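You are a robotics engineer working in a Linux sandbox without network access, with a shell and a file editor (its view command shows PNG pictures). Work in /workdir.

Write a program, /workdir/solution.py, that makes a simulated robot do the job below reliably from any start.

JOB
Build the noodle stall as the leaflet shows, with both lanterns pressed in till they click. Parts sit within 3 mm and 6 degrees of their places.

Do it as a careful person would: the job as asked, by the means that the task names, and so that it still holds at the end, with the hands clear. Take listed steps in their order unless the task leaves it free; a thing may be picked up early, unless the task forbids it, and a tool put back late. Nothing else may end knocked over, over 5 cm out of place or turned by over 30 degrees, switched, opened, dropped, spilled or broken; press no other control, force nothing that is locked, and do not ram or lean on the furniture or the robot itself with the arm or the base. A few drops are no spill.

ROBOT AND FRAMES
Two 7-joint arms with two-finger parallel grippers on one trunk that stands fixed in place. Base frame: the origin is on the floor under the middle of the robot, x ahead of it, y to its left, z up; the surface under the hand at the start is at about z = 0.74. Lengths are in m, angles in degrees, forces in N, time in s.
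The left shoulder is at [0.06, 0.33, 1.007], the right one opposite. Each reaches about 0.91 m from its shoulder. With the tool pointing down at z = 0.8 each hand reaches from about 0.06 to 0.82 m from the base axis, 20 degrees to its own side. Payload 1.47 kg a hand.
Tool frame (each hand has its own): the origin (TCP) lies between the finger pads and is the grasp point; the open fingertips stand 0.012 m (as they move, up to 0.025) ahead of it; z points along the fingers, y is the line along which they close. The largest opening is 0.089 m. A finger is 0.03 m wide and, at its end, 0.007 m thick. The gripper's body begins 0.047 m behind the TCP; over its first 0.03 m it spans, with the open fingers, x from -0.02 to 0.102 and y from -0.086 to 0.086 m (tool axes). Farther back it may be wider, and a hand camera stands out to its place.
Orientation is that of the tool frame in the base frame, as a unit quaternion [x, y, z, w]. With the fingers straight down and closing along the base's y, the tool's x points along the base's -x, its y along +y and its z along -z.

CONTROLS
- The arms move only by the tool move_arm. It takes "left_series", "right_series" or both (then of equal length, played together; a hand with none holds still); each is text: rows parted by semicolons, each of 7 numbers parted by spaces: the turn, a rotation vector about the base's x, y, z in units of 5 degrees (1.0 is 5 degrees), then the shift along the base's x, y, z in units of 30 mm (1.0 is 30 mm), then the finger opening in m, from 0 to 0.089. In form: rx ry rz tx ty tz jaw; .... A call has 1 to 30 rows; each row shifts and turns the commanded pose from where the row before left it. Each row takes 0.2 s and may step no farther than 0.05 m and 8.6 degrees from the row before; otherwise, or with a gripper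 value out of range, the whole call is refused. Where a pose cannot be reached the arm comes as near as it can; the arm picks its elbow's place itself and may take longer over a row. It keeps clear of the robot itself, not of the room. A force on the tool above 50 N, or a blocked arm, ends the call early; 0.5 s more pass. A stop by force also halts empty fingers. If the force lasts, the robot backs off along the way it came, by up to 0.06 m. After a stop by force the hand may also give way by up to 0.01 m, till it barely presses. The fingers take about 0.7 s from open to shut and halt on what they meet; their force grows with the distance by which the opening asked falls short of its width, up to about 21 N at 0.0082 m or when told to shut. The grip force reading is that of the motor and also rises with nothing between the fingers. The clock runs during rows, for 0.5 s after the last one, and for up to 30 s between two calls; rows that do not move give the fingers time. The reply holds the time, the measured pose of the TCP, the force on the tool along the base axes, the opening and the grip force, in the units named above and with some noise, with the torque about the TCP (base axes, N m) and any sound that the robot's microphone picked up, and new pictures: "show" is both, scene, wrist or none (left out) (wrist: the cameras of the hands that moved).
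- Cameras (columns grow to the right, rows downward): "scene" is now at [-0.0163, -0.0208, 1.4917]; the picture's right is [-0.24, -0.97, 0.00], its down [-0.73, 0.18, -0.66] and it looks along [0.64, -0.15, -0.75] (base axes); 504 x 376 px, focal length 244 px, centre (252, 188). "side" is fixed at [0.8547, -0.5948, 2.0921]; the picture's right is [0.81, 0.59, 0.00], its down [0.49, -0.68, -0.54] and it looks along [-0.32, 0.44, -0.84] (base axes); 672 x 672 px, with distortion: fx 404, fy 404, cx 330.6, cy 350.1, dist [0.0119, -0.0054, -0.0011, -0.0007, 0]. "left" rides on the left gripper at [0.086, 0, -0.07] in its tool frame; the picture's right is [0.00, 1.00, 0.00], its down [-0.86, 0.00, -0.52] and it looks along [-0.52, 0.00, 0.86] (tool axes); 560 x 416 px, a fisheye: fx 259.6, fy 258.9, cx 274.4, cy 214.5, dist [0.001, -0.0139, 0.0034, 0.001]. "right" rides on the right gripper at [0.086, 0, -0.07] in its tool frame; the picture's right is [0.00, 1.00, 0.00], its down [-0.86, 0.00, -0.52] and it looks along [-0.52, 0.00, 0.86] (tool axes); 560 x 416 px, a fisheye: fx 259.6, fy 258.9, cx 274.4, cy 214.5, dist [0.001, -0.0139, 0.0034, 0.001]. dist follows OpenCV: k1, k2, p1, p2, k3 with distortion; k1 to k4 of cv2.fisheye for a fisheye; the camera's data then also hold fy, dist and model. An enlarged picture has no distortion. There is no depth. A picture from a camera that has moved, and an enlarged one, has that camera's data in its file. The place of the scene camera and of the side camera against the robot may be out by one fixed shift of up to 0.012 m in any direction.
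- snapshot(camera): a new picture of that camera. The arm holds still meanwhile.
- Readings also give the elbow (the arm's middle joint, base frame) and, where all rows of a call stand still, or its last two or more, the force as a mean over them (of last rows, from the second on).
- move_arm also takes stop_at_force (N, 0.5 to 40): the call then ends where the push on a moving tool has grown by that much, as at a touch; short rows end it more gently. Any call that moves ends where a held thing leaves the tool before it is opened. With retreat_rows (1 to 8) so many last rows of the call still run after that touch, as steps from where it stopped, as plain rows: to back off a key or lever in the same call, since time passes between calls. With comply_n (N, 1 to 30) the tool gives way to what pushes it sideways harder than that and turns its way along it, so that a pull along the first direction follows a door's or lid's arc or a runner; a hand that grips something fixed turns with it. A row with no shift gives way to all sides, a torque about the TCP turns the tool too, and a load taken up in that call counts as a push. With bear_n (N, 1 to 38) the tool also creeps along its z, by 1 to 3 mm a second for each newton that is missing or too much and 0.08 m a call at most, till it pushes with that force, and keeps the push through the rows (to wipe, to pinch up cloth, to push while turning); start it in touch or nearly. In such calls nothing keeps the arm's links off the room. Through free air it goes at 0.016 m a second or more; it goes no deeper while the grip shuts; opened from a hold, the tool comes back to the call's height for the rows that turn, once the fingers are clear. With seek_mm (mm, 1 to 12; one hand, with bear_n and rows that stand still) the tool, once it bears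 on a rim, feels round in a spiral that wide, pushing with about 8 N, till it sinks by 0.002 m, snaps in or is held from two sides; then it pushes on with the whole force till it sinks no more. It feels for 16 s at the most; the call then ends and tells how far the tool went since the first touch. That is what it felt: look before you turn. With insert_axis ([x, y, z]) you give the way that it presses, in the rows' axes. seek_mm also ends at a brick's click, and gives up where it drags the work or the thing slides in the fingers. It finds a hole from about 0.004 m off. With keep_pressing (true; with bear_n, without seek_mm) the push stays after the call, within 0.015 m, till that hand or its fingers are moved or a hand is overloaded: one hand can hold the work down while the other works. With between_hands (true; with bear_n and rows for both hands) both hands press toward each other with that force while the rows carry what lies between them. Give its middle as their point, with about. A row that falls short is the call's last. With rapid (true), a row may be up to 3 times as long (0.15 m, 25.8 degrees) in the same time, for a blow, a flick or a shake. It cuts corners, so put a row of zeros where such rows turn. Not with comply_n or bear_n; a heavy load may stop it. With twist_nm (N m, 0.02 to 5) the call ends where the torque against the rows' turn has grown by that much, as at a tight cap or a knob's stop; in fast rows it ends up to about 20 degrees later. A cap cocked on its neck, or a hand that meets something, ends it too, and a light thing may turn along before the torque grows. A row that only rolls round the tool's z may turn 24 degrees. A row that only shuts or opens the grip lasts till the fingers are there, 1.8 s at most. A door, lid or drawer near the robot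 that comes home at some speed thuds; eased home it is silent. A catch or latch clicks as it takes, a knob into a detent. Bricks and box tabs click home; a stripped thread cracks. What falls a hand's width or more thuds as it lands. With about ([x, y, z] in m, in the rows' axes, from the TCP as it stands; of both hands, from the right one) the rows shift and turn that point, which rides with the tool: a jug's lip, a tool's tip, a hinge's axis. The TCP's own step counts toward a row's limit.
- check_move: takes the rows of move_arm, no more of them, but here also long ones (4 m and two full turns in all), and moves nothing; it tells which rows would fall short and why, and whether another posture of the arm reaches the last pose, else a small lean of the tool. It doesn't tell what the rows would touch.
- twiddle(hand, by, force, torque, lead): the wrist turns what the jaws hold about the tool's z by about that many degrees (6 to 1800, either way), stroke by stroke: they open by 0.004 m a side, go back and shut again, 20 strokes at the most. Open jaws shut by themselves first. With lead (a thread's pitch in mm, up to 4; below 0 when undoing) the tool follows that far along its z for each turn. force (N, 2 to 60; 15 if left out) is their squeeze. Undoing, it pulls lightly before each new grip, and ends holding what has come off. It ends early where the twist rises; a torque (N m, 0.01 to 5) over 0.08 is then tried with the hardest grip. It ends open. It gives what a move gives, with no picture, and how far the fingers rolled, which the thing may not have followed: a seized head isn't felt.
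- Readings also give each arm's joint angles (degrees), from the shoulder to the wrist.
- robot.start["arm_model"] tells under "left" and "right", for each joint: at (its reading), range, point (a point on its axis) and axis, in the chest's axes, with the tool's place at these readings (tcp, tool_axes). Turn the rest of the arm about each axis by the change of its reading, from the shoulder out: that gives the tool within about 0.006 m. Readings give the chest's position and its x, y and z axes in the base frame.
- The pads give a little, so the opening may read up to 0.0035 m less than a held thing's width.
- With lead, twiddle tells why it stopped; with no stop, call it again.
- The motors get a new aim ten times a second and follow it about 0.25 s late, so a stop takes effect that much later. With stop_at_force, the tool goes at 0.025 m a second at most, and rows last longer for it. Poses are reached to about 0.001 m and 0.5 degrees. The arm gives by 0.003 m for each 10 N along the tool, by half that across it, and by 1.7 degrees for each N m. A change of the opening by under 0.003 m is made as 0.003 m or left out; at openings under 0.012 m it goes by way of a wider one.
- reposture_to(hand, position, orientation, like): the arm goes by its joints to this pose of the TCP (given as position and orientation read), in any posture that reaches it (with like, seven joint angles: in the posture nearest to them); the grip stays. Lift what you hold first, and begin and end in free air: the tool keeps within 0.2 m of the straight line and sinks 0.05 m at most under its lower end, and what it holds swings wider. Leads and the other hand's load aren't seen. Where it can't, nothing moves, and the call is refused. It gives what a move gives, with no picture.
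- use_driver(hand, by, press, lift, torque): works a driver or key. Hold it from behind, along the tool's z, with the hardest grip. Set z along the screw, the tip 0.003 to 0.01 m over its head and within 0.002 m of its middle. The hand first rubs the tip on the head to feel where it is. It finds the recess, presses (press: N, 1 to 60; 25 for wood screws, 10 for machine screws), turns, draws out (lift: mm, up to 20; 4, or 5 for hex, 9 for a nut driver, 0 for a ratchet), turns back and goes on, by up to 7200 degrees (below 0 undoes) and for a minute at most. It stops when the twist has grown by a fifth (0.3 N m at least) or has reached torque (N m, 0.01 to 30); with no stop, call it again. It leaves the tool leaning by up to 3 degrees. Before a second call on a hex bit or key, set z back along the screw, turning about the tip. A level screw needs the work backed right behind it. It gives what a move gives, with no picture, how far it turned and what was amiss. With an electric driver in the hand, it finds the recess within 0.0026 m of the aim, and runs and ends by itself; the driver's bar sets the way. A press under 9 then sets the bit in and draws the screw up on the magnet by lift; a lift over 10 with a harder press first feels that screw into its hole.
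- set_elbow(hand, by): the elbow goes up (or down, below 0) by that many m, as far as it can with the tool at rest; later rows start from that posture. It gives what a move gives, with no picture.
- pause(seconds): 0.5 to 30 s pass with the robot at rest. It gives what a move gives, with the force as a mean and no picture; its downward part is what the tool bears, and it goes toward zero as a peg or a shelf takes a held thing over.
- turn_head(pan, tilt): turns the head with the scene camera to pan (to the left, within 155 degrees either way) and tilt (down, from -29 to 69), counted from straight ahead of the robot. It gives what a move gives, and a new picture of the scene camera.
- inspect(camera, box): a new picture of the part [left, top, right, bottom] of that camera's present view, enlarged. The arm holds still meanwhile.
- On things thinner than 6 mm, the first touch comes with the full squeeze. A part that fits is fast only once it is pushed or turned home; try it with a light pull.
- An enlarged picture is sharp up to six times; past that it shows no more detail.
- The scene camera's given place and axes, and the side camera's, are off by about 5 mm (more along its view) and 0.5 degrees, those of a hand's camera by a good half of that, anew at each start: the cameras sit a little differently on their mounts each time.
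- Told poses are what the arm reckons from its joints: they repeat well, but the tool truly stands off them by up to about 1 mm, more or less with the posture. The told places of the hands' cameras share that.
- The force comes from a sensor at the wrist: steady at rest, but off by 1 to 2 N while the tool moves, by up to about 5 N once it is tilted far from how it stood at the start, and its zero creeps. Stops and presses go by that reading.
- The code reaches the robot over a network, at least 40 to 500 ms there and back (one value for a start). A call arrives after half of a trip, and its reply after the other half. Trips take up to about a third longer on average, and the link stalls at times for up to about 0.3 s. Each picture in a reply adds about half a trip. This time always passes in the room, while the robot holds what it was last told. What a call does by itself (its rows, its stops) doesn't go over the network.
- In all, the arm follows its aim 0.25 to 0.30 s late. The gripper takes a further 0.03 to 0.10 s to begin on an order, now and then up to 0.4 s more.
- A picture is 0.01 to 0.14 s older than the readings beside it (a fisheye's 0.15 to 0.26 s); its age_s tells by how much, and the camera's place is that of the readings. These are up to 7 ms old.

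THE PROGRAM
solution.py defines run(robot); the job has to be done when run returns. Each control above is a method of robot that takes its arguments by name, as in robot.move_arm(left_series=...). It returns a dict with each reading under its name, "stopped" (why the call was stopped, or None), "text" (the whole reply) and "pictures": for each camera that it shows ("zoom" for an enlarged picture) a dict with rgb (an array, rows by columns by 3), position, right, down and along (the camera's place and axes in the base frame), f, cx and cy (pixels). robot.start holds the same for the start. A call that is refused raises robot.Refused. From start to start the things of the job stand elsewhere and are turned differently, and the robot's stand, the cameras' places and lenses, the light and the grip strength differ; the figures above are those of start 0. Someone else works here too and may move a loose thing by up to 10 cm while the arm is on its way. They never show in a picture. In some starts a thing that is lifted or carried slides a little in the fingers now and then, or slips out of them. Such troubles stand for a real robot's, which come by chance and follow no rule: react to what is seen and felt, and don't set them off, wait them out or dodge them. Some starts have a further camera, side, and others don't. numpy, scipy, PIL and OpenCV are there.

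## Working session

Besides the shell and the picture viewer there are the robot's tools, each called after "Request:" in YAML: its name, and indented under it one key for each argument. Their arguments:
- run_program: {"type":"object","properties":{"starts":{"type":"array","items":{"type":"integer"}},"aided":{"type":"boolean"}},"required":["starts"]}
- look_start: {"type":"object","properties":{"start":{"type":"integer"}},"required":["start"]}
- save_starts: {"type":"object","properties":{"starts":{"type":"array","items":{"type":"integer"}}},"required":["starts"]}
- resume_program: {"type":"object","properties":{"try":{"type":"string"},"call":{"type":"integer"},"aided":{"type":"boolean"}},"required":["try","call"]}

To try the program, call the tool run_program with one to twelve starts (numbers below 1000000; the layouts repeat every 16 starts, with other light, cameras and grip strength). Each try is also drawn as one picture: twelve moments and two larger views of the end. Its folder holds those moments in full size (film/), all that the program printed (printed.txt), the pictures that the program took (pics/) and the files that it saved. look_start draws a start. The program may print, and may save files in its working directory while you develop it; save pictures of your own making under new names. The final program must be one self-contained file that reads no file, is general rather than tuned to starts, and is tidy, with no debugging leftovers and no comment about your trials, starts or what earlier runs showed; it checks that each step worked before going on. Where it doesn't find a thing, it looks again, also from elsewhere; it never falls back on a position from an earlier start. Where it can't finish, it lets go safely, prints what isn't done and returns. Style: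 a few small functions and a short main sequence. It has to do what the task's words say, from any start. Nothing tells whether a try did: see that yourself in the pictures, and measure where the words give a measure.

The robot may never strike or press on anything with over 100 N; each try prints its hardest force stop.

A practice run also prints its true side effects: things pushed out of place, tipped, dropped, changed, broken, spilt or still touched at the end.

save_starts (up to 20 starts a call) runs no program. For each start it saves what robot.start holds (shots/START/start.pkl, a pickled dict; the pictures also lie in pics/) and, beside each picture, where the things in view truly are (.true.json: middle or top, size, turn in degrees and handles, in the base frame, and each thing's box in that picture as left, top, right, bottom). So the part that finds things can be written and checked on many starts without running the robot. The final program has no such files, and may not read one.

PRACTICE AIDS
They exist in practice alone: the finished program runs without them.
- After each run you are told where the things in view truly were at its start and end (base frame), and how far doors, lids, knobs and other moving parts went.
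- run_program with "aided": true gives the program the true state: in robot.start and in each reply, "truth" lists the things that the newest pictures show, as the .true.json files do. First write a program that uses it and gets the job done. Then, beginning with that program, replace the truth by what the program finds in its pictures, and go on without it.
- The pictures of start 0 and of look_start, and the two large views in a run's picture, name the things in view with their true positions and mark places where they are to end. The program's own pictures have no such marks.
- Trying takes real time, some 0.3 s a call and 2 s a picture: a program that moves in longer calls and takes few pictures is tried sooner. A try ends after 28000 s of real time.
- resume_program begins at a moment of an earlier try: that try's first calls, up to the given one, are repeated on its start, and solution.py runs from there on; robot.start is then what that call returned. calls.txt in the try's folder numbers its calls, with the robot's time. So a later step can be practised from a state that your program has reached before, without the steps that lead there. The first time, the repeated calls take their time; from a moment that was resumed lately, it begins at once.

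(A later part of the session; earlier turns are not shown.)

```bash
cd /workdir; cat src/c_vision.py src/d_arm.py
```

```text
# ---------------------------------------------------------------- seeing

# Colours as (log red/green, log blue/green).
PALETTE = [(WOOD, 0.35, -0.63), (WOOD, 0.38, -0.85), (BROWN, 0.56, -0.52), (BROWN, 0.85, -0.6),
           (RED, 1.7, -0.3), (BLUE, -0.55, 0.38), (TEAL, -0.75, -0.1), (BLUE, -0.25, 0.25),
           (WHITE, 0.05, -0.05), (MAT, -0.09, -0.14), (TABLE, 0.2, -0.32)]


def camera_pose(picture):
    T = pose(np.array(picture["position"]) * 1000)
    axes = np.column_stack([picture[axis] for axis in ("right", "down", "along")])
    T[:3, :3] = Rotation.from_matrix(axes).as_matrix()
    return T


class View:
    """An enlarged picture (these have no distortion) with its camera's pose and what hangs before it."""

    def __init__(self, picture, T, screens=()):
        self.rgb, self.T, self.screens = picture["rgb"].astype(np.float32), T, list(screens)
        self.f, self.centre = picture["f"], np.array([picture["cx"], picture["cy"]]) - 0.5
        self.size = np.array(self.rgb.shape[1::-1])
        self.tones = cv2.GaussianBlur(16 * np.sqrt(self.rgb + 4), (0, 0), 0.8)

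    def project(self, points, camera=None):
        local = carry(inv(self.T if camera is None else camera), points)
        return local[..., :2] / np.maximum(local[..., 2:], 1) * self.f + self.centre

    def shows(self, pixels, border=0):
        return ((pixels >= border) & (pixels <= self.size - 1 - border)).all(-1)

    def on_level(self, pixels, z):
        rays = np.c_[(pixels - self.centre) / self.f, np.ones(len(pixels))] @ self.T[:3, :3].T
        return self.T[:3, 3] + rays * (z - self.T[2, 3]) / np.minimum(rays[:, 2:], -0.01)

    @cached_property
    def names(self):
        """Each pixel's colour name."""
        smooth = cv2.GaussianBlur(self.rgb, (0, 0), 1)
        light = np.log(smooth + 6) + 0.35 * (smooth / 255) ** 4
        red, blue = light[..., 0] - light[..., 1], light[..., 2] - light[..., 1]
        nearest = np.argmin([(red - r) ** 2 + (blue - b) ** 2 for _, r, b in PALETTE], 0)
        names = np.array([name for name, _, _ in PALETTE], np.uint8)[nearest]
        bright = smooth.max(2)
        dark = bright < np.maximum(cv2.blur(bright, (25, 25)) * 0.65, np.where(names == WHITE, 70, 28))
        names[dark & np.isin(names, (WHITE, MAT, TABLE))] = BLACK
        return names

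    def colours(self, known):
        """The colour names, with KNOWN where a known thing stands that is not the mat."""
        mask = np.zeros_like(self.names)
        for thing in known + self.screens:
            for solid in thing.shape.solids:
                corners = carry(thing.T, solid.corners)
                corners = corners[dot(corners - self.T[:3, 3], self.T[:3, 2]) > 15]
                if len(corners) and solid.colour != MAT:
                    hull = cv2.convexHull(self.project(corners).round().astype(np.int32))
                    alike = np.isin(self.names, (solid.colour, BLACK, TABLE) + (WOOD,) * (solid.colour == BROWN))
                    mask |= cv2.polylines(cv2.fillConvexPoly(0 * mask, hull, 1), [hull], True, 1, 4) & alike
        return np.where(mask, KNOWN, self.names)

    def contrast(self, pixels, normals, reach):
        """The strength of edges across each normal, from -reach to reach pixels."""
        line = pixels[:, None] + np.arange(-reach - 1, reach + 2)[:, None] * normals[:, None]
        aside = normals[:, None, ::-1] * (1.5, -1.5)
        tones = sum(cv2.remap(self.tones, (line + k * aside).astype(np.float32), None, cv2.INTER_LINEAR,
                              borderMode=cv2.BORDER_REPLICATE) for k in (-1, 0, 1))
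        return norm(tones[:, 2:] - tones[:, :-2], axis=2) / 6


def hidden(points, eye, things):
    """Which points these things hide from the eye."""
    result = np.zeros(len(points), bool)
    for thing in things:
        local, origin = carry(inv(thing.T), points), carry(inv(thing.T), eye)
        rays = unit(local - origin)
        for solid in thing.shape.solids:
            near = ~result & (norm(np.cross(rays, solid.centre - origin), axis=1) < solid.radius)
            if near.any() and solid.depth(origin) < 0:
                result[near] = solid.hides(local[near], origin)
    return result


def visible_edges(thing, view, others):
    """Points on the thing's edges that the view should show, and the edges' normals in the picture."""
    edges, eye = thing.shape.edges, carry(inv(thing.T), view.T[:3, 3])
    first, second = (dot(edges[:, i], eye - edges[:, 0]) > 0 for i in (2, 3))
    drawn = (first != second) | (first & (dot(edges[:, 2], edges[:, 3]) < 0.85))
    points, ways = along_edges(edges[drawn], 4 * norm(eye - thing.kind.hub) / view.f)
    points, ahead = carry(thing.T, points), carry(thing.T, points + ways)
    keep = view.shows(view.project(points), 5)
    keep[keep] = ~hidden(points[keep], view.T[:3, 3], [thing] + others + view.screens)
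    return points[keep], unit(view.project(ahead[keep]) - view.project(points[keep]))[:, ::-1] * (1, -1)


def nearest_edges(contrast, expected, window):
    """For each row of contrast: the offset of the edge that suits the expected one, and its strength."""
    before, peak, after = contrast[:, :-2], contrast[:, 1:-1], contrast[:, 2:]
    offsets = np.arange(peak.shape[1]) - peak.shape[1] // 2
    offsets = offsets + (0.5 * (before - after) / np.minimum(before - 2 * peak + after, -1e-6)).clip(-1, 1)
    strength = np.where((peak >= before) & (peak > after) & (peak > 2), peak / (peak + 4), 0)
    best = np.argmax(strength * np.exp(-0.5 * ((offsets - expected[:, None]) / window) ** 2), 1)
    rows = np.arange(len(best))
    return offsets[rows, best], strength[rows, best]


def best_match(contrast, jacobian, spread):
    """The step within the spread that lays the most model points on edges."""
    rng, step = np.random.default_rng(0), np.zeros(len(spread))
    chosen = rng.permutation(len(contrast))[:300]
    strength, jacobian = (contrast / (contrast + 6))[chosen].astype(np.float32), jacobian[chosen]
    reach = strength.shape[1] // 2
    for share, blur in ((1, 2.5), (0.35, 1.5), (0.12, 0.7)):
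        smooth = cv2.GaussianBlur(strength, (0, 1), blur)
        trials = step + rng.normal(size=(3000, len(spread))) * spread * share * rng.uniform(0.1, 1.3, (3000, 1))
        columns = (trials @ jacobian.T + reach).round().clip(0, 2 * reach).astype(int)
        scores = smooth[np.arange(len(smooth)), columns].mean(1) - 0.004 * ((trials / spread) ** 2).sum(1)
        step = trials[np.argmax(scores)]
    return step


def fit(thing, views, others, spread, axes=np.eye(4), camera_spread=(0,) * 6):
    """Move the thing until its edges lie on the pictures' edges; return the share of them that do.

    spread says how far its pose may be off, in shifts along and turns about the given axes.
    With camera_spread, one correction to the views' cameras is found and applied as well.
    """
    frame = pose(thing.hub, rotvec(axes))
    spread = np.r_[spread, camera_spread].astype(float)
    basis, spread = np.eye(12)[spread > 0], spread[spread > 0]
    total = np.zeros(len(spread))

    def motions(step):
        twist = step @ basis
        return frame @ pose(twist[:3], twist[3:6]) @ inv(frame), pose(twist[6:9], twist[9:])

    nudges = [motions(step) for step in 0.1 * np.eye(len(spread))]
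    for reach in (45, 8, 6):
        jacobian, contrast = [], []
        for view in views:
            points, normals = visible_edges(thing, view, others)
            if len(points):
                pixels = view.project(points)
                jacobian.append(np.column_stack([dot(view.project(carry(move, points), view.T @ camera) - pixels,
                                                     normals) * 10 for move, camera in nudges]))
                contrast.append(view.contrast(pixels, normals, reach))
        if sum(map(len, contrast)) < 15:
            return 0.0
        jacobian, contrast = np.concatenate(jacobian), np.concatenate(contrast)
        step = best_match(contrast, jacobian, spread) if reach > 8 else 0 * total
        for window in (3, 2, 1.5, 1, 1):
            offsets, strength = nearest_edges(contrast, jacobian @ step, window)
            weighted = jacobian.T * strength / (1 + ((offsets - jacobian @ step) / (0.6 * window)) ** 2) ** 2
            step = np.linalg.solve(weighted @ jacobian + np.diag(spread ** -2), weighted @ offsets - total / spread ** 2)
        move, camera = motions(step)
        total, thing.T = total + step, move @ thing.T
        for view in views:
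            view.T = view.T @ camera
    return float(np.mean((strength > 0) & (np.abs(offsets - jacobian @ step) < 1.2)))


def colour_fill(shape, poses, views, colours, stride=1):
    """For each pose, how well the pictures' colours bear the shape out, from -1 to 1."""
    gain, weight = np.zeros(len(poses)), np.full(len(poses), 10 / stride)
    points, normals = carry(poses, shape.skin[::stride]), shape.normals[::stride] @ poses[:, :3, :3].swapaxes(1, 2)
    for view, names in zip(views, colours):
        pixels = view.project(points)
        facing = dot(normals, unit(view.T[:3, 3] - points)).clip(0) * view.shows(pixels)
        u, v = np.moveaxis(pixels.clip(0, view.size - 1).round().astype(int), -1, 0)
        seen = names[v, u]
        gain += dot(facing, np.where(seen == shape.colours[::stride], 1, -1 * np.isin(seen, (MAT, TABLE))))
        weight += dot(facing, np.where(seen == KNOWN, 0.3, 1))
    return gain / weight


def patch_pixels(names, colour, widest):
    """Pixels in patches of that colour that are no more than so many pixels wide."""
    _, labels, sizes, _ = cv2.connectedComponentsWithStats(np.isin(names, colour).astype(np.uint8))
    fitting = (sizes[:, 2:4].max(1) < widest)[labels] & (labels > 0)
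    return np.argwhere(cv2.erode(fitting.astype(np.uint8), np.ones((3, 3))))[::2, ::-1]


def guesses(kind, views, colours, floor):
    """Likely poses of a loose thing, best first. floor gives the height under points (NaN: not there)."""
    rng, found, size = np.random.default_rng(0), [], np.ptp(kind.shape.corners, axis=0).max()
    grid = size / 12 + 3
    patches = [patch_pixels(names, kind.colour, 2.5 * size * view.f / (view.T[2, 3] - floor(None)))
               for view, names in zip(views, colours)]

    def placed(rest, places):
        at = np.c_[places[:, :2], np.nan_to_num(floor(places), nan=floor(None))]
        return pose(at, places[:, 2:] * Z) @ rest

    for rest in kind.rests:
        height = floor(None) + carry(rest, kind.hub)[2]
        spots = np.concatenate([view.on_level(pixels, height)[:, :2] for view, pixels in zip(views, patches)])
        cells, counts = np.unique((spots[np.isfinite(floor(spots))] / grid).round(), axis=0, return_counts=True)
        yaws = range(0, 360, 15) if abs(rest[2, 2]) < 0.9 else [0] if kind.round else range(-90, 90, 15)
        places = np.array([(*cell * grid, yaw) for cell in cells[np.argsort(-counts)[:20000 // len(yaws)]] for yaw in yaws])
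        if len(places):
            fills = colour_fill(kind.shape, placed(rest, places), views, colours, 5)
            for _ in range(12):
                place = places[np.argmax(fills)]
                fills[norm(places[:, :2] - place[:2], axis=1) < 2.5 * grid] = -2
                for share in (1, 0.5, 0.2):
                    trials = place + rng.normal(size=(200, 3)) * (grid, grid, 12) * share * (np.arange(200) > 0)[:, None]
                    scores = colour_fill(kind.shape, placed(rest, trials), views, colours)
                    place = trials[np.argmax(scores)]
                found.append((scores.max(), placed(rest, place[None])[0]))
    return [T for fill, T in sorted(found, key=lambda guess: -guess[0]) if fill > 0.15]


def ribbing(T, views):
    """How plainly the pictures show rows of tiles on the front slope of a roof in this pose."""
    points = carry(T, [(-x, y, 33.8 - 0.42 * x) for x in range(20, 65) for y in (-60, 0, 60)])
    contrasts = []
    for view in views:
        pixels, above = view.project(points), angle(view.T[:3, 3] - points, Z) < 45
        across = unit(view.project(points + T[:3, 0]) - pixels)
        contrasts.append(view.contrast(pixels, across, 0)[above & view.shows(pixels, 5)])
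    return np.median(np.r_[np.concatenate(contrasts).ravel(), 0])


def best_fit(kind, poses, views, spread, least):
    """Fit from each of these poses; the best outcome, or None if too few edges bear it out."""
    trials = [Thing(kind, T) for T in poses]
    supports = [fit(trial, views, [], spread) for trial in trials]
    return trials[np.argmax(supports)].T if max(supports, default=0) > least else None


# ---------------------------------------------------------------- the arms

DOWN = pose(turn=180 * Y)
LOOKING_JAW, WIDEST_JAW = 60, 88
STILL = [0] * 6


def fingertip(opening):
    """How far the fingertips stand ahead of the tool point."""
    return np.sqrt(55 ** 2 - (opening / 2 - 9) ** 2) - 29.9


@lru_cache(None)
def gripper(narrow, wide):
    """The room that the hand takes up, in the tool frame, while it opens from narrow to wide."""
    tip, root, solids = fingertip(narrow), fingertip(wide), []
    for side in PAIR:
        def ring(dx, outer, z):
            outer = min(wide / 2 + outer, 90)
            return oblong(dx, outer - narrow / 2, z, y=side * (outer + narrow / 2) / 2)
        solids += [Solid(BLACK, ring(31, 7, root - 45), ring(31, 7, tip - 3), ring(26, 7, tip)),
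                   Solid(BLACK, ring(20, 13, root - 45), ring(20, 13, tip - 10)),
                   Solid(BLACK, ring(30, 19, root - 55), ring(30, 19, tip - 37)),
                   Solid(BLACK, ring(26, 55, -95), ring(26, 55, tip - 55), ring(26, 30, tip - 44))]
    solids += [Solid(WHITE, oblong(84, 112, -155), oblong(80, 112, -85), oblong(58, 110, -42, x=5)),
               box(BLACK, 30, 50, -122, -78, x=-46), lathe(WHITE, (48, -290), (48, -155)),
               beam(BLACK, 34, (70, -61), (30, -115), (30, -145), (116, -100), (116, -61))]
    return Kind("hand", Shape(*solids), BLACK, downs=())


def steps_to(start, end, length, turn=6):
    """Poses on the straight way to the end, at most this far apart."""
    shift, about = end[:3, 3] - start[:3, 3], rotvec(end @ inv(start))
    count = int(max(norm(shift) / length, norm(about) / turn)) + 1
    shares = np.arange(1, count + 1)[:, None] / count
    return list(pose(start[:3, 3] + shares * shift, shares * about) @ pose(turn=rotvec(start)))


class Arm:
    """One arm with its gripper and camera. aim is the pose it was last told, T the pose it reports."""

    def __init__(self, robot, side):
        self.robot, self.side, self.load, self.drift = robot, side, None, np.eye(4)
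        joints = robot.start["arm_model"][side]
        self.shoulder = (np.array(robot.start["chest position"]) + joints["point"][1]) * 1000
        self.roll_sign = np.sign(np.dot(joints["axis"][6], joints["tool_axes"][2]))
        self.turn_sign = np.sign(joints["axis"][0][2])
        self.read(robot.start)
        self.aim, self.jaw, self.bias = self.T, self.width, self.force
        self.lens = robot.start["pictures"][side]
        self.mount, self.correction = inv(self.T) @ camera_pose(self.lens), np.eye(4)

    def read(self, reply):
        def value(name):
            return np.array(reply[f"{self.side}_{name}"], float)
        turn = Rotation.from_quat(value("orientation")).as_rotvec(degrees=True)
        self.T = self.drift @ pose(value("position") * 1000, turn)
        self.width, self.force = float(value("gripper_width")) * 1000, value("contact_force")
        self.elbow, self.joints = value("elbow") * 1000, value("joint angles")
        self.roll = self.roll_sign * self.joints[6]
        self.stopped, self.text = reply["stopped"], reply["text"]
        if self.load:
            self.load.T = self.T @ self.hold

    def posture(self, T):
        """With the elbow up: the strain of these tool poses (inf: out of reach), the roll, wrist and elbow."""
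        axis = T[..., :3, 2]
        flange = T[..., :3, 3] - 247 * axis
        forearm = unit(flange - self.shoulder)
        for _ in range(5):
            offset = unit(forearm - dot(forearm, axis)[..., None] * axis)
            wrist = flange - 76 * offset
            out, reach = unit(wrist - self.shoulder), norm(wrist - self.shoulder, axis=-1)
            up = unit(Z - out[..., 2:] * out)
            bend = np.arccos(((reach ** 2 + 351 ** 2 - 298 ** 2) / (702 * reach)).clip(-1, 1))[..., None]
            forearm = np.cos(bend + 0.22) * out - np.sin(bend + 0.22) * up
        roll = np.degrees(np.arctan2(-dot(offset, T[..., :3, 1]), dot(offset, T[..., :3, 0])))
        limits = [(reach - 590) / 48, (310 - reach) / 48, (210 - norm((wrist - self.shoulder)[..., :2], axis=-1)) / 80,
                  (np.abs(angle(forearm, axis) - 85) - 45) / 22]
        strain = sum(np.where(limit > 1, np.inf, limit.clip(0) ** 2) for limit in limits)
        return strain, roll, wrist, wrist - 351 * (np.cos(bend) * out - np.sin(bend) * up)

    def strain(self, T):
        strain, roll = self.posture(T)[:2]
        return strain + np.where(np.abs(roll) > 162, np.inf, ((np.abs(roll) - 120) / 40).clip(0) ** 2)

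    def hand(self):
        return Thing(gripper(round(self.width), round(self.width)), self.T)

    def outline(self):
        """Points on the hand and on what it holds, in the tool frame."""
        width = round(self.width if self.load else self.jaw)
        points = gripper(width, width).shape.outline
        return np.r_[points, carry(self.hold, self.load.shape.outline)] if self.load else points

    def rows(self, path):
        poses = np.array([self.aim, *path])
        return np.c_[rotvec(poses[1:] @ inv(poses[:-1])) / 5, np.diff(poses[:, :3, 3], axis=0) / 30]

    def series(self, rows):
        lines = (" ".join(f"{value:.5f}" for value in [*row, self.jaw / 1000]) for row in rows)
        return {f"{self.side}_series": "; ".join(lines)}

    def reaches(self, path):
        try:
            return "short" not in self.robot.check_move(**self.series(self.rows(path)))["text"]
        except self.robot.Refused:
            return False

    def send(self, rows, **options):
        self.read(self.robot.move_arm(**self.series(rows), **options))
        if self.load and self.width < self.span * 0.6:
            part, self.load, self.aim = self.load, None, self.T
            part.lost = True
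            raise Trouble(f"the {part.kind.name} slipped out of the fingers")

    def follow(self, path, **options):
        """Run through the poses, one a row. Returns whether it got to the end."""
        for first in range(0, len(path), 29):
            poses = path[first:first + 29]
            self.send([*self.rows(poses), STILL], **options)
            self.aim = poses[-1]
            offset = inv(self.aim) @ self.T
            off = max(norm(offset[:3, 3]), 2 * norm(rotvec(offset)))
            if self.stopped or off > 1.8 and not options:
                self.aim = self.T
            if self.stopped or off > 10:
                return False
        return True

    def move(self, T, length=20):
        if not self.follow(steps_to(self.aim, T, length)):
            raise Trouble(f"the {self.side} arm did not get through")

    def settle(self, T, within=0.35):
        """Move to the pose and take out what the readings say is left over."""
        self.move(T, 8)
        for _ in range(3):
            offset = inv(T) @ self.T
            if norm((self.T - T)[:2, 3]) < within and norm(rotvec(offset)) < within:
                break
            self.move(self.aim @ inv(offset), 8)
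        self.bias = self.force

    def lower(self, distance, force, length):
        """Go straight down until something resists. Returns whether anything did."""
        start, height = self.aim, self.T[2, 3]
        if self.follow(steps_to(start, raised(start, -distance), length), stop_at_force=force):
            return False
        self.aim = raised(start, self.T[2, 3] - height)
        return True

    def relax(self):
        """Give way until nothing pushes on the tool."""
        for _ in range(4):
            push = self.force - self.bias
            if norm(push) > 1.6:
                self.send([np.r_[0, 0, 0, push * 0.4 / 30], STILL])
        self.aim = self.T

    def press(self, force):
        """Push down with this force while giving way to the sides. Returns whether something clicked."""
        self.send([STILL] * 8, bear_n=force, comply_n=1.5, insert_axis=[0, 0, -1])
        clicked = "snap" in self.text or "click" in self.text
        self.relax()
        return clicked

    def seek(self, radius, force):
        """Feel round for the hole under what the hand holds, and push it down there."""
        self.send([STILL], bear_n=force, seek_mm=radius, insert_axis=[0, 0, -1])
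        self.relax()

    def grip(self, opening):
        self.jaw = opening
        self.send([STILL])

    def lift_elbow(self):
        shortfall = self.posture(self.T)[3][2] - self.elbow[2]
        if shortfall > 20:
            self.read(self.robot.set_elbow(hand=self.side, by=(shortfall - 8) / 1000))
            self.aim = self.T

    def twisted(self):
        return np.abs(self.joints[[0, 2, 4]]).max() > 110 or self.joints[5] < 10

    def untwist(self):
        """Change to a posture that leaves every joint room to turn. The hand must be in free air."""
        T = inv(self.drift) @ self.aim
        x, y, _ = T[:3, 3] - self.shoulder
        like = [40 + self.turn_sign * np.degrees(np.arctan2(y, x)), -35, -35, 125, -20, 80,
                self.roll_sign * self.posture(self.aim)[1]]
        with suppress(self.robot.Refused):
            self.read(self.robot.reposture_to(hand=self.side, position=(T[:3, 3] / 1000).tolist(), like=like,
                                              orientation=Rotation.from_matrix(T[:3, :3]).as_quat().tolist()))
            self.aim = self.T

    def look(self, points):
        """An enlarged picture that shows these points."""
        local = carry(inv(self.T @ self.mount), points)
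        pixels = unit(local[:, :2]) * np.radians(angle(local, Z)).clip(0, 0.8)[:, None] * self.lens["f"]
        picture = enlarge(self.robot, self.side, self.lens, pixels)
        return View(picture, self.drift @ camera_pose(picture) @ self.correction, [self.hand()])

    def correct(self, change):
        """Take it that the arm stands off its readings by this much more."""
        self.drift, self.T, self.aim = change @ self.drift, change @ self.T, change @ self.aim
        if self.load:
            self.load.T = self.T @ self.hold


class Head:
    """The head's camera. drift is how far it stands off its told pose."""

    def __init__(self, robot):
        self.robot, self.lens, self.drift = robot, robot.start["pictures"]["scene"], np.eye(4)

    def turn(self, pan):
        self.lens = self.robot.turn_head(pan=pan, tilt=48)["pictures"]["scene"]

    def look(self, points=None):
        """An enlarged picture that shows these points, or all that there is to see."""
        local = np.array([(-9, -9, 1), (9, 9, 1)]) if points is None else \
            carry(inv(self.drift @ camera_pose(self.lens)), points)
        picture = enlarge(self.robot, "scene", self.lens, local[:, :2] / local[:, 2:] * self.lens["f"])
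        return View(picture, self.drift @ camera_pose(picture))

    def correct(self, change):
        self.drift = change @ self.drift


def enlarge(robot, camera, lens, pixels):
    """The part of a camera's view round these pixels, which are counted from its centre."""
    size, centre = np.array(lens["rgb"].shape[1::-1]), np.array([lens["cx"], lens["cy"]])
    low, high = pixels.min(0) + centre, pixels.max(0) + centre
    half = np.maximum((high - low) / 2 + 10, 48).clip(0, size / 2)
    middle = ((low + high) / 2).clip(half, size - half)
    return robot.inspect(camera=camera, box=np.r_[middle - half, middle + half].astype(int).tolist())["pictures"]["zoom"]
```

```bash
cd /workdir; cat src/e_plan.py
```

```text
# ---------------------------------------------------------------- planning

JAWS = pose(turn=180 * unit(X + Y))
GAP = 5


class Ground:
    """A height map of things, in cells of 1 mm, widened by several margins."""
    CORNER, SIZE, MARGINS = np.array([-200, -900]), np.array([1400, 1700]), (2, 5, 9, 16, 55)

    def __init__(self, things, level):
        heights = np.full(self.SIZE, level, np.float32)
        for thing in things:
            for solid in thing.shape.solids:
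                corners = carry(thing.T, solid.corners)[:, :2] - self.CORNER
                low, high = (np.clip(v, 0, self.SIZE).astype(int) for v in (corners.min(0), corners.max(0) + 2))
                x, y = (axis + corner for axis, corner in zip(np.ogrid[low[0]:high[0], low[1]:high[1]], self.CORNER))
                top, bottom = np.full(high - low, np.inf), np.full(high - low, -np.inf)
                for a, b, c, d in solid.planes @ inv(thing.T):
                    if c > 1e-4:
                        top = np.minimum(top, (a * x + b * y + d) / -c)
                    else:
                        bottom = np.maximum(bottom, (a * x + b * y + d) / max(-c, 1e-4))
                patch = heights[low[0]:high[0], low[1]:high[1]]
                np.maximum(patch, top, out=patch, where=top >= bottom)
        self.level, self.maps = level, {}
        for before, margin in zip((0,) + self.MARGINS, self.MARGINS):
            form = cv2.MORPH_ELLIPSE if margin < 20 else cv2.MORPH_RECT
            heights = cv2.dilate(heights, cv2.getStructuringElement(form, (2 * (margin - before) + 1,) * 2))
            self.maps[margin] = heights

    def overlap(self, points, margin):
        """How far each set of points must rise to clear everything within that margin sideways."""
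        i, j = np.moveaxis((points[..., :2] - self.CORNER + 0.5).clip(0, self.SIZE - 1).astype(int), -1, 0)
        return (self.maps[margin][i, j] - points[..., 2]).max(-1)

    def arm_overlap(self, arm, poses):
        wrist, elbow = arm.posture(poses)[2:]
        return self.overlap(np.stack([wrist + share * (elbow - wrist) for share in (0, 0.2, 0.4)], -2), 55) + 60

    def crowding(self, arm, poses, hand):
        """A cost for how near the hand comes to things at these poses (inf: it touches)."""
        points = carry(poses, hand.shape.outline)
        costs = [np.where(self.overlap(points, margin) > -1.5, cost, 0) for margin, cost in ((2, np.inf), (5, 3), (9, 1))]
        return sum(costs) + np.where(self.arm_overlap(arm, poses) > 0, np.inf, 0)

    def rise(self, arm, poses, points):
        """How far these poses must rise for the hand and its load to pass freely."""
        return np.maximum(self.overlap(carry(poses, points), 16) + 14, self.arm_overlap(arm, poses))


def sweep(start, end, whole_turns, bulge, power):
    """Tool poses from start to end, turning about the vertical by so many whole turns more.

    The higher the power, the more upright the tool is on the way.
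    """
    leans = [swing(-Z, T[:3, 2]) for T in (start, end)]
    first, last = (pose(turn=-lean) @ pose(turn=rotvec(T)) for lean, T in zip(leans, (start, end)))
    yaw, shift = rotvec(last @ inv(first))[2] + 360 * whole_turns, (end - start)[:3, 3]
    tilting = norm(leans[1] - leans[0]) if power == 1 else power * norm(leans, axis=1).max()
    t = np.linspace(0, 1, int(max((norm(shift) + 3 * norm(bulge)) / 24, (abs(yaw) + tilting) / 7)) + 2)[:, None]
    at = start[:3, 3] + t * shift + np.sin(np.pi * t) * bulge
    return pose(at, (1 - t) ** power * leans[0] + t ** power * leans[1]) @ spins(t[:, 0] * yaw) @ first


def route(arm, end, ground, points, onward=()):
    """The lowest free way for the hand to that pose: straight up, across, and straight down.

    The arm must be able to go on from there through the onward poses. None if there is no such way.
    """
    options = []
    for bulge, power, whole_turns in product((0 * X, -70 * X, 70 * X, 90 * Y, -90 * Y), (1, 4), (0, 1, -1)):
        path = sweep(arm.aim, end, whole_turns, bulge, power)
        roll = np.unwrap(arm.posture(path)[1], period=360)
        roll += 360 * np.round((arm.roll - roll[0]) / 360)
        over_loose = ground.level + 68 - carry(path, points)[..., 2].min(1)
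        needed = path[:, 2, 3] + np.maximum(ground.rise(arm, path, points), over_loose).clip(0)
        apart = np.abs(np.subtract.outer(*[np.arange(len(path))] * 2))
        path[:, 2, 3] = (needed - 15 * (apart - 1).clip(0)).max(1)
        strain = arm.posture(path)[0].clip(0, 4).max() + (np.abs(roll[len(path) // 5:]).max() - 165).clip(0) / 10
        options.append((norm(bulge) + len(path) / 2 + np.ptp(np.r_[path[:, 2, 3], end[2, 3]]) + 20 * strain, path))
    for _, path in sorted(options, key=lambda option: option[0])[:16]:
        if arm.reaches([*path[:-1:len(path) // 22 + 1], path[-1], end, *onward]):
            return steps_to(arm.aim, path[0], 20) + list(path) + steps_to(path[-1], end, 20)
    return None


Grip = namedtuple("Grip", "pose width opening cost")


def grip_on(kind, frame, bite, gap, cost):
    """The grip that closes along the frame's x axis, comes along its -z and passes its origin by the bite."""
    points = carry(inv(frame), kind.shape.outline)
    between = points[(np.abs(points[:, 1]) < 15) & (points[:, 2] > -bite) & (points[:, 2] < 25)]
    width = int(round(np.ptp(between[:, 0]))) if len(between) else 0
    if not 3 < width < WIDEST_JAW - 2:
        return None
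    T = frame @ pose((between[:, 0].max() - width / 2) * X) @ JAWS @ pose((bite - fingertip(width)) * Z)
    grip = Grip(T, width, min(max(width + 2 * gap, 16), WIDEST_JAW), cost)
    hand = open_hand(grip).shape
    return None if kind.shape.contains(carry(T, hand.outline)) or hand.contains(carry(inv(T), kind.shape.outline)) else grip


def open_hand(grip):
    return gripper(grip.width + 1, grip.opening)


@lru_cache(None)
def proper_grips(kind):
    """The grips by which such a part can be put in, in the part's frame."""
    pitches, asides = (range(-180, 180, 10), (0, -7, 7)) if kind.round else (range(-40, 41, 10), (0,))
    grips = []
    for shift, pitch, flip, bite, aside in product(kind.shifts, pitches, (0, 180), kind.bites, asides):
        frame = pose(kind.hub + shift * Y, pitch * X) @ spins(flip) @ pose(aside * Y)
        end_on = max(0, 1 - angle(carry(frame, (0, 86, 70 + fingertip(kind.width) - bite)) - kind.hub, Z) / 40)
        cost = abs(shift) / 25 + abs(aside) / 14 + 2 * (1 - bite / kind.bites[0]) + 2 * end_on
        grips.append(grip_on(kind, frame, bite, GAP, cost))
    return [grip for grip in grips if grip]


@lru_cache(None)
def makeshift_grips(kind):
    """More grips, which are good enough to move such a part aside."""
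    grips = []
    for (y, z, across), pitch, flip in product([(0, kind.hub[2], X), *kind.holds], range(-180, 180, 15), (0, 180)):
        for bite, skew in product((8, 4, 2), (0, -25, 25) if kind.round else (0,)):
            frame = pose((0, y, z), swing(X, across)) @ pose(turn=pitch * X) @ spins(flip + skew)
            grips.append(grip_on(kind, frame, bite, 3, 1 + 6 / bite + abs(skew) / 10))
    return proper_grips(kind) + [grip for grip in grips if grip]


class Station:
    """A place where a part is taken or put down, with the tool's poses there for each grip."""

    def __init__(self, kind, T, grips, ground, shunned=()):
        lying = kind.round and abs(T[2, 2]) < 0.9
        level = spins(np.degrees(np.arctan2(-T[2, 0], T[2, 1])) if lying else 0)
        self.kind, self.grips, self.ground, self.known = kind, grips, ground, {}
        self.tools = T @ level @ kind.turns @ np.array([grip.pose for grip in grips])[:, None]
        self.doubt = sum(8.0 * (dot(self.tools[..., :3, :3], tool[:3, :3]).sum(-1) > 2.8) for tool in shunned)

    def awkward(self, arm):
        """For each grip and each of the part's turns, what speaks against it for this arm."""
        if arm not in self.known:
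            lean, cant = angle(self.tools[..., :3, 2], -Z), np.abs(self.tools[..., 2, 1])
            cost = np.where((lean > 62) | (cant > 0.3), np.inf, lean / 40 + (lean / 45) ** 2 + 10 * cant + self.doubt)
            tools = self.tools[np.isfinite(cost)]
            cost[np.isfinite(cost)] += arm.strain(tools) + arm.strain(raised(tools, 60 + self.kind.sink + self.kind.slide))
            self.known[arm] = cost
        return self.known[arm]

    def choices(self, arm, grip):
        """The tool poses with this grip that the arm can take, and their whole costs."""
        if (arm, grip) not in self.known:
            cost = self.awkward(arm)[grip]
            tools = self.tools[grip][np.isfinite(cost)]
            cost = cost[np.isfinite(cost)] + self.ground.crowding(arm, tools, open_hand(self.grips[grip]))
            self.known[arm, grip] = tools[np.isfinite(cost)], cost[np.isfinite(cost)]
        return self.known[arm, grip]


Transfer = namedtuple("Transfer", "cost arm grip here there final", defaults=(np.inf, None, None, None, None, True))


def plan_transfer(start, end, arms):
    """The best arm, and its poses here and there, to take a part from one station to another in one grip."""
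    best, costs = Transfer(), np.array([grip.cost for grip in start.grips])
    for rank, arm in enumerate(arms):
        least = rank + costs + start.awkward(arm).min(1) + end.awkward(arm).min(1)
        for grip in np.argsort(least):
            if least[grip] >= best.cost:
                break
            here, cost_here = start.choices(arm, grip)
            there, cost_there = end.choices(arm, grip) if len(here) else ((), ())
            if len(there):
                rolls = arm.posture(here)[1][:, None], arm.posture(there)[1]
                turning = np.abs(rolls[0] - rolls[1]) / 300 + np.abs(rolls[0] - arm.roll) / 600
                total = rank + costs[grip] + cost_here[:, None] + cost_there + turning
                i, j = np.unravel_index(np.argmin(total), total.shape)
                if total[i, j] < best.cost:
                    best = Transfer(total[i, j], arm, start.grips[grip], here[i], there[j])
    return best


def free_places(part, base, ground):
    """Pairs of poses on the mat to let the part go in and for it to rest in, near and well clear ones first."""
    places = np.array(list(product(range(-210, 61, 30), range(-390, 391, 30), [MAT_TOP], range(0, 360, 30))))
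    pairs = base @ pose(places[:, :3], places[:, 3:] * Z)[:, None, None] @ np.array(part.kind.stages)
    pairs = np.random.default_rng(0).permutation(pairs.reshape(-1, 2, 4, 4))[:2500]
    x, y, _ = np.moveaxis(carry(inv(base) @ pairs[:, 1], part.shape.corners), -1, 0)
    on_mat = ((x > -230) & (x < 80) & (np.abs(y) < 410)).all(1)
    pairs = pairs[on_mat & (ground.overlap(carry(pairs[:, 1], part.shape.outline), 16) < 1)]
    crowding = ground.overlap(carry(pairs[:, 1], part.shape.corners), 55).clip(10)
    return pairs[np.argsort(crowding + norm(pairs[:, 1, :3, 3] - part.hub, axis=1) / 10)]


def plan_move(part, goal, arms, base, ground):
    """The transfer to the goal or, if one grip won't do that well, to a better place on the mat."""
    kind = part.kind
    end = Station(kind, goal, proper_grips(kind), ground)
    best = plan_transfer(Station(kind, part.T, end.grips, ground, part.failed_grips), end, arms)
    if best.cost > 12:
        start = Station(kind, part.T, makeshift_grips(kind), ground, part.failed_grips)
        for tried, (T, rest) in enumerate(free_places(part, base, ground)[:150]):
            if tried > 20 and best.cost < 40:
                break
            cost = 2 + min(plan_transfer(Station(kind, rest, end.grips, ground), end, arms).cost, 40)
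            if cost < best.cost:
                first = plan_transfer(start, Station(kind, raised(T, 3), start.grips, ground), arms)
                best = min(best, first._replace(cost=cost + first.cost, final=False), key=lambda move: move.cost)
    return best


def plan_look(point, arms, ground, things, distance, slant, roll, aside):
    """The arm and the tool pose to see the point from about that distance and slant, at about that roll."""
    leans = [0 * X] + [lean * carry(spins(way), X) for lean in (12, 25, 40) for way in range(0, 360, 30)]
    turns = (pose(turn=leans)[:, None] @ spins(range(0, 360, 15)) @ DOWN).reshape(-1, 4, 4)
    hand, options = gripper(LOOKING_JAW, LOOKING_JAW).shape.outline, []
    for (rank, arm), stretch in product(enumerate(arms), (1, 1.3, 1.7)):
        cameras = turns @ arm.mount
        sight = unit(cameras[:, :3, :3] @ (aside, -0.14, 1))
        poses = pose(point - stretch * distance * sight - cameras[:, :3, 3]) @ turns
        wanted = arm.roll if roll is None else roll
        costs = (2 * rank + 5 * (stretch - 1) + arm.strain(poses) + angle(turns[:, :3, 2], -Z) / 40
                 + np.abs(angle(sight, -Z) - slant) / 15 + np.abs(arm.posture(poses)[1] - wanted) / 60)
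        options += [(cost, arm, T) for cost, T in zip(costs, poses) if cost < np.inf]
    for screens, (_, arm, T) in product((things, []), sorted(options, key=lambda option: option[0])[:1500]):
        if ground.rise(arm, T, hand) < 0 and not hidden(point[None], (T @ arm.mount)[:3, 3], screens)[0]:
            return arm, T
    raise Trouble("no free place to look from")
```

```bash
cd /workdir; cat src/f_bench.py src/g_job.py
```

```text
# ---------------------------------------------------------------- the bench

SHOULDER = Kind("shoulder", Shape(lathe(WHITE, (85, -400), (85, 70))), WHITE, downs=())
TABLE_HEIGHT = 740
SPOTS = [(-180, -170, 20), (-180, -420, 20), (80, -420, 20), (80, -170, 20),
         (40, 100, 20), (20, 320, 20), (-180, 320, 20), (-180, 70, 20)]

# How far a pose may be off, in shifts and turns: of a part just spotted, one measured before,
# one in the hand (along the tool's axes) and one that is built in.
SPOTTED, RESTING = (3, 3, 3, 4, 4, 5), (3, 3, 0.8, 1.5, 1.5, 4)
HELD, SLID, BUILT = (3, 0.7, 3, 1.5, 4, 1.5), (7, 0.7, 7, 1.5, 10, 1.5), (1, 1, 0.7, 0.7, 0.7, 1)


class Bench:
    """What the robot knows of its bench, and its means of looking and moving there."""

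    def __init__(self, robot):
        self.head, self.arms, self.busy = Head(robot), [Arm(robot, "right"), Arm(robot, "left")], None
        self.base, self.leaflet, self.parts = Thing(BASE), Thing(LEAFLET), [Thing(kind) for kind, _ in PACKED]

    def things(self, *without):
        """Everything whose place is known, but for these."""
        fixed = [Thing(SHOULDER, pose(arm.shoulder)) for arm in self.arms] + [Thing(BENCH, self.base.T)]
        return [t for t in fixed + [self.base, self.leaflet] + self.parts if t.T is not None and t not in without]

    def ground(self, *without):
        return Ground(self.things(*without), self.base.T[2, 3] + TABLE_TOP)

    def floor(self, points, level=None):
        """The height of the table, mat or base under these points (NaN off the table); the mat's for None."""
        if level:
            return level if points is None else np.where(norm(points[:, :2], axis=1) < 1000, level, np.nan)
        if points is None:
            return self.base.T[2, 3] + MAT_TOP
        x, y, _ = carry(inv(self.base.T), points[:, :2] @ np.eye(2, 3)).T
        zones = [(abs(x + 20) < 85) & (abs(y) < 100), (abs(x + 75.5) < 163.5) & (abs(y) < 418),
                 (abs(x - 50) < 335) & (abs(y) < 620) & ((x < 110) | (y > -360))]
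        heights = self.base.T[2, 3] + np.select(zones, (0, MAT_TOP, TABLE_TOP), np.nan)
        if self.leaflet.T is not None:
            x, y, _ = carry(inv(self.leaflet.T), points[:, :2] @ np.eye(2, 3) + self.leaflet.T[2, 3] * Z).T
            heights[(x > 0) & (abs(y) < 210)] = np.nan
        return heights

    def headroom(self, arm, T, least):
        """How far over that pose the hand, and what it holds, is in free air."""
        return max(least, self.ground(arm.load).rise(arm, T, arm.outline()))

    def travel(self, arm, T, onward=()):
        """Take the hand, and what it holds, to that pose. The other arm is put out of the way first."""
        if self.busy not in (arm, None):
            self.park(self.busy)
        self.busy = arm
        self.arms.sort(key=lambda other: other is not arm)
        if not self.steer(arm, T, onward):
            self.park(arm)
            self.busy = arm
            if not self.steer(arm, T, onward):
                raise Trouble(f"there is no free way for the {arm.side} arm")

    def steer(self, arm, T, onward=()):
        arm.lift_elbow()
        path = route(arm, T, self.ground(arm.load), arm.outline(), onward)
        if path and not arm.follow(path):
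            raise Trouble(f"the {arm.side} arm did not get through")
        arm.lift_elbow()
        return bool(path)

    def parking(self, arm):
        """A pose out of the other arm's way, from which the hand's camera sees the base."""
        aside = np.clip(arm.shoulder[1], max(-250, self.base.T[1, 3] - 460 - arm.shoulder[1]), 250)
        at = arm.shoulder + (np.sqrt(310 ** 2 - aside ** 2), aside, 220)
        x, y, _ = self.base.hub - at
        return pose(at, np.degrees(np.arctan2(y, x)) * Z) @ pose(turn=-20 * Y) @ DOWN @ pose(200 * Z)

    def park(self, arm):
        arm.jaw = arm.jaw if arm.load else WIDEST_JAW
        if not self.steer(arm, self.parking(arm)):
            arm.move(raised(arm.aim, max(0, self.base.T[2, 3] + 380 - arm.T[2, 3])))
            arm.untwist()
            if not self.steer(arm, self.parking(arm)):
                raise Trouble(f"the {arm.side} arm cannot get out of the way")
        if arm.twisted():
            arm.untwist()
        self.busy = None

    def look_at(self, point, radius, distance=250, slant=22, roll=None, aside=0, arms=None, past=()):
        """Bring a hand camera before the point and picture what lies round it."""
        arm, T = plan_look(point, arms or self.arms, self.ground(), self.things(*past), distance, slant, roll, aside)
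        arm.jaw = LOOKING_JAW
        self.travel(arm, T)
        return arm.look(point + circle(radius, 0))

    def find(self, thing, views):
        """Search the pictures for a thing whose place is not known. Returns whether it was found."""
        others, ground = self.things(thing), self.ground(thing)
        colours, best = [view.colours(others) for view in views], (0.95, None)
        poses = guesses(thing.kind, views, colours, self.floor)
        for thing.T in [T for T in poses if np.mean(ground.overlap(carry(T, thing.shape.skin)[:, None], 2) > 5) < 0.15][:10]:
            support = fit(thing, views, others, SPOTTED)
            if support > 0.55:
                score = support + colour_fill(thing.shape, thing.T[None], views, colours)[0]
                best = max(best, (score, thing.T), key=lambda guess: guess[0])
        thing.T, thing.lost = best[1], False
        if thing.T is not None and thing.kind is ROOF:
            thing.T = max(thing.T @ spins((0, 180)), key=lambda T: ribbing(T, views))
        return thing.T is not None

    def search(self, part):
        """Look for a part that is not where it was thought to be: there first, then all over the bench."""
        spots = carry(self.base.T, SPOTS)
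        if part.T is not None:
            last = np.r_[part.hub[:2], spots[0, 2]]
            spots = np.r_[[last, last], spots[np.argsort(norm(spots - last, axis=1))]]
        views, before = [], part.T
        for spot, (slant, roll) in [*zip(spots, cycle([(0, None), (35, None)])), *zip(spots, cycle([(35, -90), (35, 90)]))]:
            part.T = before
            views.append(self.look_at(spot, 170, 260, slant, roll))
            if self.find(part, views[-3:]):
                return
        raise DeadEnd(f"the {part.kind.name} is not to be seen")

    def watch(self, arm, points):
        """Pictures of these points on the stall from this arm, the other arm and the head, all tied to the base."""
        whole, result = np.r_[carry(self.base.T, PLATE.corners), points], []
        for eye in (*self.arms, self.head):
            views = [eye.look(whole)] + ([eye.look(points)] if eye is arm else [])
            for view in views:
                view.screens = [arm.hand()]
            seen = Thing(BASE, self.base.T)
            if fit(seen, views, self.things(self.base), (2, 2, 1.5, 0.1, 0.1, 0.3)) > 0.55:
                change = self.base.T @ inv(seen.T)
                eye.correct(change)
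                for view in views:
                    view.T = change @ view.T
            elif eye is not arm:
                continue
            result += views
        return result

    def find_base(self):
        """Find the base with the head camera, turning the head if need be."""
        for pan in (None, 0, -30, 30):
            if pan is not None:
                self.head.turn(pan)
            self.base.T = self.spot_base(self.head.look())
            if self.base.T is not None:
                return
        raise Trouble("the base is not to be seen")

    def spot_base(self, view):
        poses = guesses(BASE_ON_MAT, [view], [view.colours([])], lambda points: self.floor(points, TABLE_HEIGHT))
        return best_fit(BASE, poses, [view], (8, 8, 5, 0, 0, 4), 0.6)

    def find_leaflet(self):
        """Clear the arms from before the head camera and find the leaflet, which stands behind the base."""
        for arm in self.arms:
            arm.move(raised(arm.aim, max(0, self.base.T[2, 3] + 300 - arm.T[2, 3])))
        for arm in self.arms[::-1]:
            self.park(arm)
        view = self.head.look(carry(self.base.T, box(WHITE, 400, 600, -30, 280, 100).corners))
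        fit(self.base, [view], [], (4, 4, 4, 0, 0, 2))
        poses = [self.base.T @ pose((x, y, TABLE_TOP), yaw * Z)
                 for x, y, yaw in product((120, 180), (-50, 0, 50, 100), (-4, 4, 12))]
        self.leaflet.T = best_fit(LEAFLET, poses, [view], (25, 20, 2, 0, 1, 5), 0.5)

    def calibrate(self, arm, first):
        """Find how the hand's camera sits on its mount, and the base's pose, from several sides."""
        looks = [(30, -125, 0.5), (20, -60, -0.5), (25, 0, 0.5), (48, 60, 0), (30, 125, -0.5)][::1 if arm.roll < 0 else -1]
        views, before = [], self.base.T
        for slant, roll, aside in looks:
            view = self.look_at(carry(self.base.T, -20 * X), 135, 240, slant, roll, aside, [arm], [self.base])
            seen = self.spot_base(view)
            if seen is not None:
                self.base.T = seen if first else self.base.T
                views.append(view)
        if len(views) < 2:
            raise Trouble(f"the {arm.side} hand's camera does not show the base")
        told, seen = views[0].T, Thing(BASE, self.base.T)
        for _ in range(2):
            fit(seen, views, [], (4, 4, 4, 0.05, 0.05, 1), camera_spread=(3, 3, 3, 0.3, 0.3, 0.3))
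        arm.correction = inv(told) @ views[0].T
        if first:
            change, self.base.T = seen.T @ inv(before), seen.T
            self.head.correct(change)
            if self.leaflet.T is not None:
                self.leaflet.T = change @ self.leaflet.T
        arm.correct(self.base.T @ inv(seen.T))

    def survey(self):
        """Look over the whole bench for the parts."""
        views = [self.look_at(spot, 200, 300) for spot in carry(self.base.T, SPOTS)]
        for part, (_, rack) in zip(self.parts, PACKED):
            part.T = rack and self.base.T @ pose(rack)
        for part in self.parts:
            if part.T is None:
                self.find(part, views)


# ---------------------------------------------------------------- the job

def plan(bench, part, goal):
    if part.T is None or part.lost:
        bench.search(part)
    return plan_move(part, goal, bench.arms, bench.base.T, bench.ground(part))


def approach(bench, kind, goal):
    """Bring the open hand over a loose part of that kind and make sure of it. Returns the part and its transfer."""
    for _ in range(5):
        spare = [part for part in bench.parts if part.kind is kind and part.goal is None]
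        move, part = min(((plan(bench, part, goal), part) for part in spare), key=lambda option: option[0].cost)
        arm, before = move.arm, part.T
        if arm is None:
            raise DeadEnd(f"there is no way to grip the {kind.name}")
        if arm.twisted():
            bench.park(arm)
        arm.jaw = LOOKING_JAW
        bench.travel(arm, raised(move.here, bench.headroom(arm, move.here, 45)), [move.here])
        if fit(part, [arm.look(part.corners)], bench.things(part), RESTING) < 0.55:
            part.T, part.lost = before, True
        elif max(map(norm, part.error(before))) < 6:
            return part, move._replace(here=part.T @ inv(before) @ move.here)
    raise Trouble(f"the {kind.name} does not stay in its place")


def take(part, move):
    """Grip the part as planned, and lift it."""
    kind, arm, here, width = part.kind, move.arm, move.here, move.grip.width
    arm.jaw = move.grip.opening
    part.failed_grips.append(here)
    arm.settle(raised(here, max(arm.T[2, 3] - here[2, 3], 20)), 0.6)
    height = arm.aim[2, 3] - here[2, 3]
    if height > 20 and arm.lower(height - 15, 6, 5) or arm.lower(arm.T[2, 3] - here[2, 3], 5, 2):
        if arm.T[2, 3] - here[2, 3] > 2.5:
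            raise Trouble(f"the fingers met something on the way to the {kind.name}")
        arm.move(raised(arm.aim, 1.5))
    offset = inv(arm.T) @ here
    if abs(offset[1, 3]) > 2.5:
        raise Trouble(f"the hand does not get to the {kind.name}")
    arm.grip(0)
    if not (max(width - 3.5, 2.5) if move.final else 2.5) < arm.width < width + 2:
        part.lost = True
        raise Trouble(f"the fingers missed the {kind.name}")
    part.failed_grips.clear()
    arm.load, arm.span = part, arm.width
    arm.hold = pose(offset[:3, 3] * (1, 0, 1), rotvec(offset) * Y) @ inv(here) @ part.T
    arm.move(raised(arm.aim, 25), 4)


def adapt(bench, kind, seat, views):
    """The seat, moved along with the parts that bear it as the pictures show them."""
    bearers = [part for part in bench.parts if part.kind is kind.bearer and part.goal is not None and part.kind.bearer]
    meant, found = [], []
    for part in bearers:
        seen = Thing(part.kind, part.T)
        if fit(seen, views, bench.things(part), BUILT) > 0.6 and seen.sits(part.goal):
            part.T = seen.T
        marks = part.kind.hub + np.outer(PAIR, 50 * Y)
        meant.append(carry(part.aligned(part.goal), marks))
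        found.append(carry(part.T, marks))
    if not bearers:
        return seat
    meant, found = np.concatenate(meant), np.concatenate(found)
    a, b = ((points - points.mean(0))[:, :2] @ (1, 1j) for points in (meant, found))
    return pose(found.mean(0), np.angle(np.vdot(a, b), deg=True) * Z) @ pose(-meant.mean(0)) @ seat


def sight(bench, arm, seat):
    """Measure how the part lies in the hand and where its seat is. Returns that seat."""
    part = arm.load
    views = bench.watch(arm, np.r_[part.corners, carry(seat, part.shape.corners)])
    best = (0.4, None)
    for doubt, spread in ((0, HELD), (0.04, SLID), (0.08, np.multiply(SLID, (2, 1, 2, 1, 2, 1)))):
        if best[0] < 0.75:
            seen = Thing(part.kind, part.T)
            fit(seen, views, bench.things(part), spread, arm.T)
            best = max(best, (fit(seen, views, bench.things(part), HELD, arm.T) - doubt, seen.T), key=first)
    if best[1] is None:
        raise Trouble(f"the {part.kind.name} is not to be seen in the hand")
    part.T, arm.hold = best[1], inv(arm.T) @ best[1]
    return adapt(bench, part.kind, seat, views)


def push_home(arm, T, feel):
    """From just over the seat, take the tool down to this pose. Returns whether the part went in."""
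    kind = arm.load.kind

    def height():
        return arm.T[2, 3] - T[2, 3]

    arm.settle(raised(T, kind.sink + 5))
    arm.lower(kind.sink + 9, 6, 1)
    if height() > (3 if kind is LANTERN else 1.5):
        arm.press(7)
    if feel and height() > kind.sink - 2.5:
        arm.seek(3 if kind.bearer is None else 5, 6)
    if kind is LANTERN:
        return height() < 4 and (arm.press(25) or arm.press(32) or height() < 0.8)
    return height() < 2.5


def insert(bench, arm, seat):
    """Put the held part into its seat."""
    part, kind, sink = arm.load, arm.load.kind, arm.load.kind.sink
    seat = raised(seat, kind.slide)
    T = seat @ inv(arm.hold)
    bench.travel(arm, raised(T, bench.headroom(arm, T, sink + 15)), [T])
    for attempt in range(6):
        T = sight(bench, arm, seat) @ inv(arm.hold)
        height = arm.aim[2, 3] - T[2, 3]
        if height > sink + 25:
            arm.move(raised(T, height))
            if arm.lower(height - sink - 15, 6, 5):
                raise Trouble(f"the {part.kind.name} met something over its place")
            T = sight(bench, arm, seat) @ inv(arm.hold)
        if push_home(arm, T, attempt % 2 or not kind.bearer) and (kind is LANTERN or part.sits(sight(bench, arm, seat))):
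            if kind.slide:
                arm.lower(kind.slide + 4, 6, 2)
            return
        arm.move(raised(arm.aim, T[2, 3] + sink + 8 - arm.T[2, 3]), 3)
    raise Trouble(f"the {part.kind.name} does not go in")


def let_go(bench, arm):
    """Open the hand and take it up clear of the part."""
    arm.load = None
    arm.grip(min(max(arm.span + 2 * GAP, 16), WIDEST_JAW))
    arm.move(raised(arm.aim, 20), 4)
    arm.move(raised(arm.aim, bench.headroom(arm, arm.aim, 20)))
    arm.grip(LOOKING_JAW)


def set_down(bench, arm, T):
    """Put the held part down on the mat, with the tool in about this pose."""
    bench.travel(arm, raised(T, bench.headroom(arm, T, 20)), [T])
    arm.settle(arm.aim, 0.8)
    arm.lower(arm.T[2, 3] - T[2, 3] - 4, 6, 5) or arm.lower(12, 4, 1)
    arm.load.lost = True
    let_go(bench, arm)


def back_off(bench, origin):
    """After a mishap: take the working hand straight up, and put what it holds back where it came from."""
    arm = bench.busy
    if arm:
        arm.aim = arm.T
        if not arm.load:
            arm.grip(max(arm.width + 6, 16) if arm.jaw == 0 else arm.jaw)
        arm.follow(steps_to(arm.aim, raised(arm.aim, bench.headroom(arm, arm.aim, 30)), 6))
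        if arm.load:
            with suppress(Trouble):
                set_down(bench, arm, raised(origin, 3) @ inv(arm.hold))


def build_in(bench, kind, goal):
    """Take a part of that kind to the goal, and see that it sits there."""
    origin = None
    for _ in range(8):
        try:
            part, move = approach(bench, kind, goal)
            arm, origin = move.arm, part.T
            take(part, move)
            if not move.final:
                set_down(bench, arm, move.there)
                continue
            insert(bench, arm, Thing(kind, move.there @ inv(move.here) @ origin).aligned(goal))
            let_go(bench, arm)
            part.lost = fit(part, bench.watch(arm, part.corners), bench.things(part), BUILT) < 0.5
            if kind is LANTERN or not part.lost and part.sits(goal):
                part.T, part.goal, part.lost = part.T if kind.bearer else part.aligned(goal), goal, False
                return
        except Trouble as trouble:
            print(f"Trying again: {trouble}.")
            back_off(bench, origin)
    raise DeadEnd(f"the {kind.name} could not be put in")


def prepare(bench):
    bench.find_base()
    bench.find_leaflet()
    for rank, arm in enumerate(sorted(bench.arms, key=lambda arm: norm(arm.shoulder - bench.base.hub))):
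        bench.calibrate(arm, rank == 0)
    bench.survey()


def build(bench):
    for kind, goal in STEPS:
        goal = bench.base.T @ goal
        if not any(part.kind is kind and np.array_equal(part.goal, goal) for part in bench.parts):
            build_in(bench, kind, goal)
    bench.park(bench.busy)


def run(robot):
    bench = Bench(robot)
    prepare(bench)
    build(bench)
```

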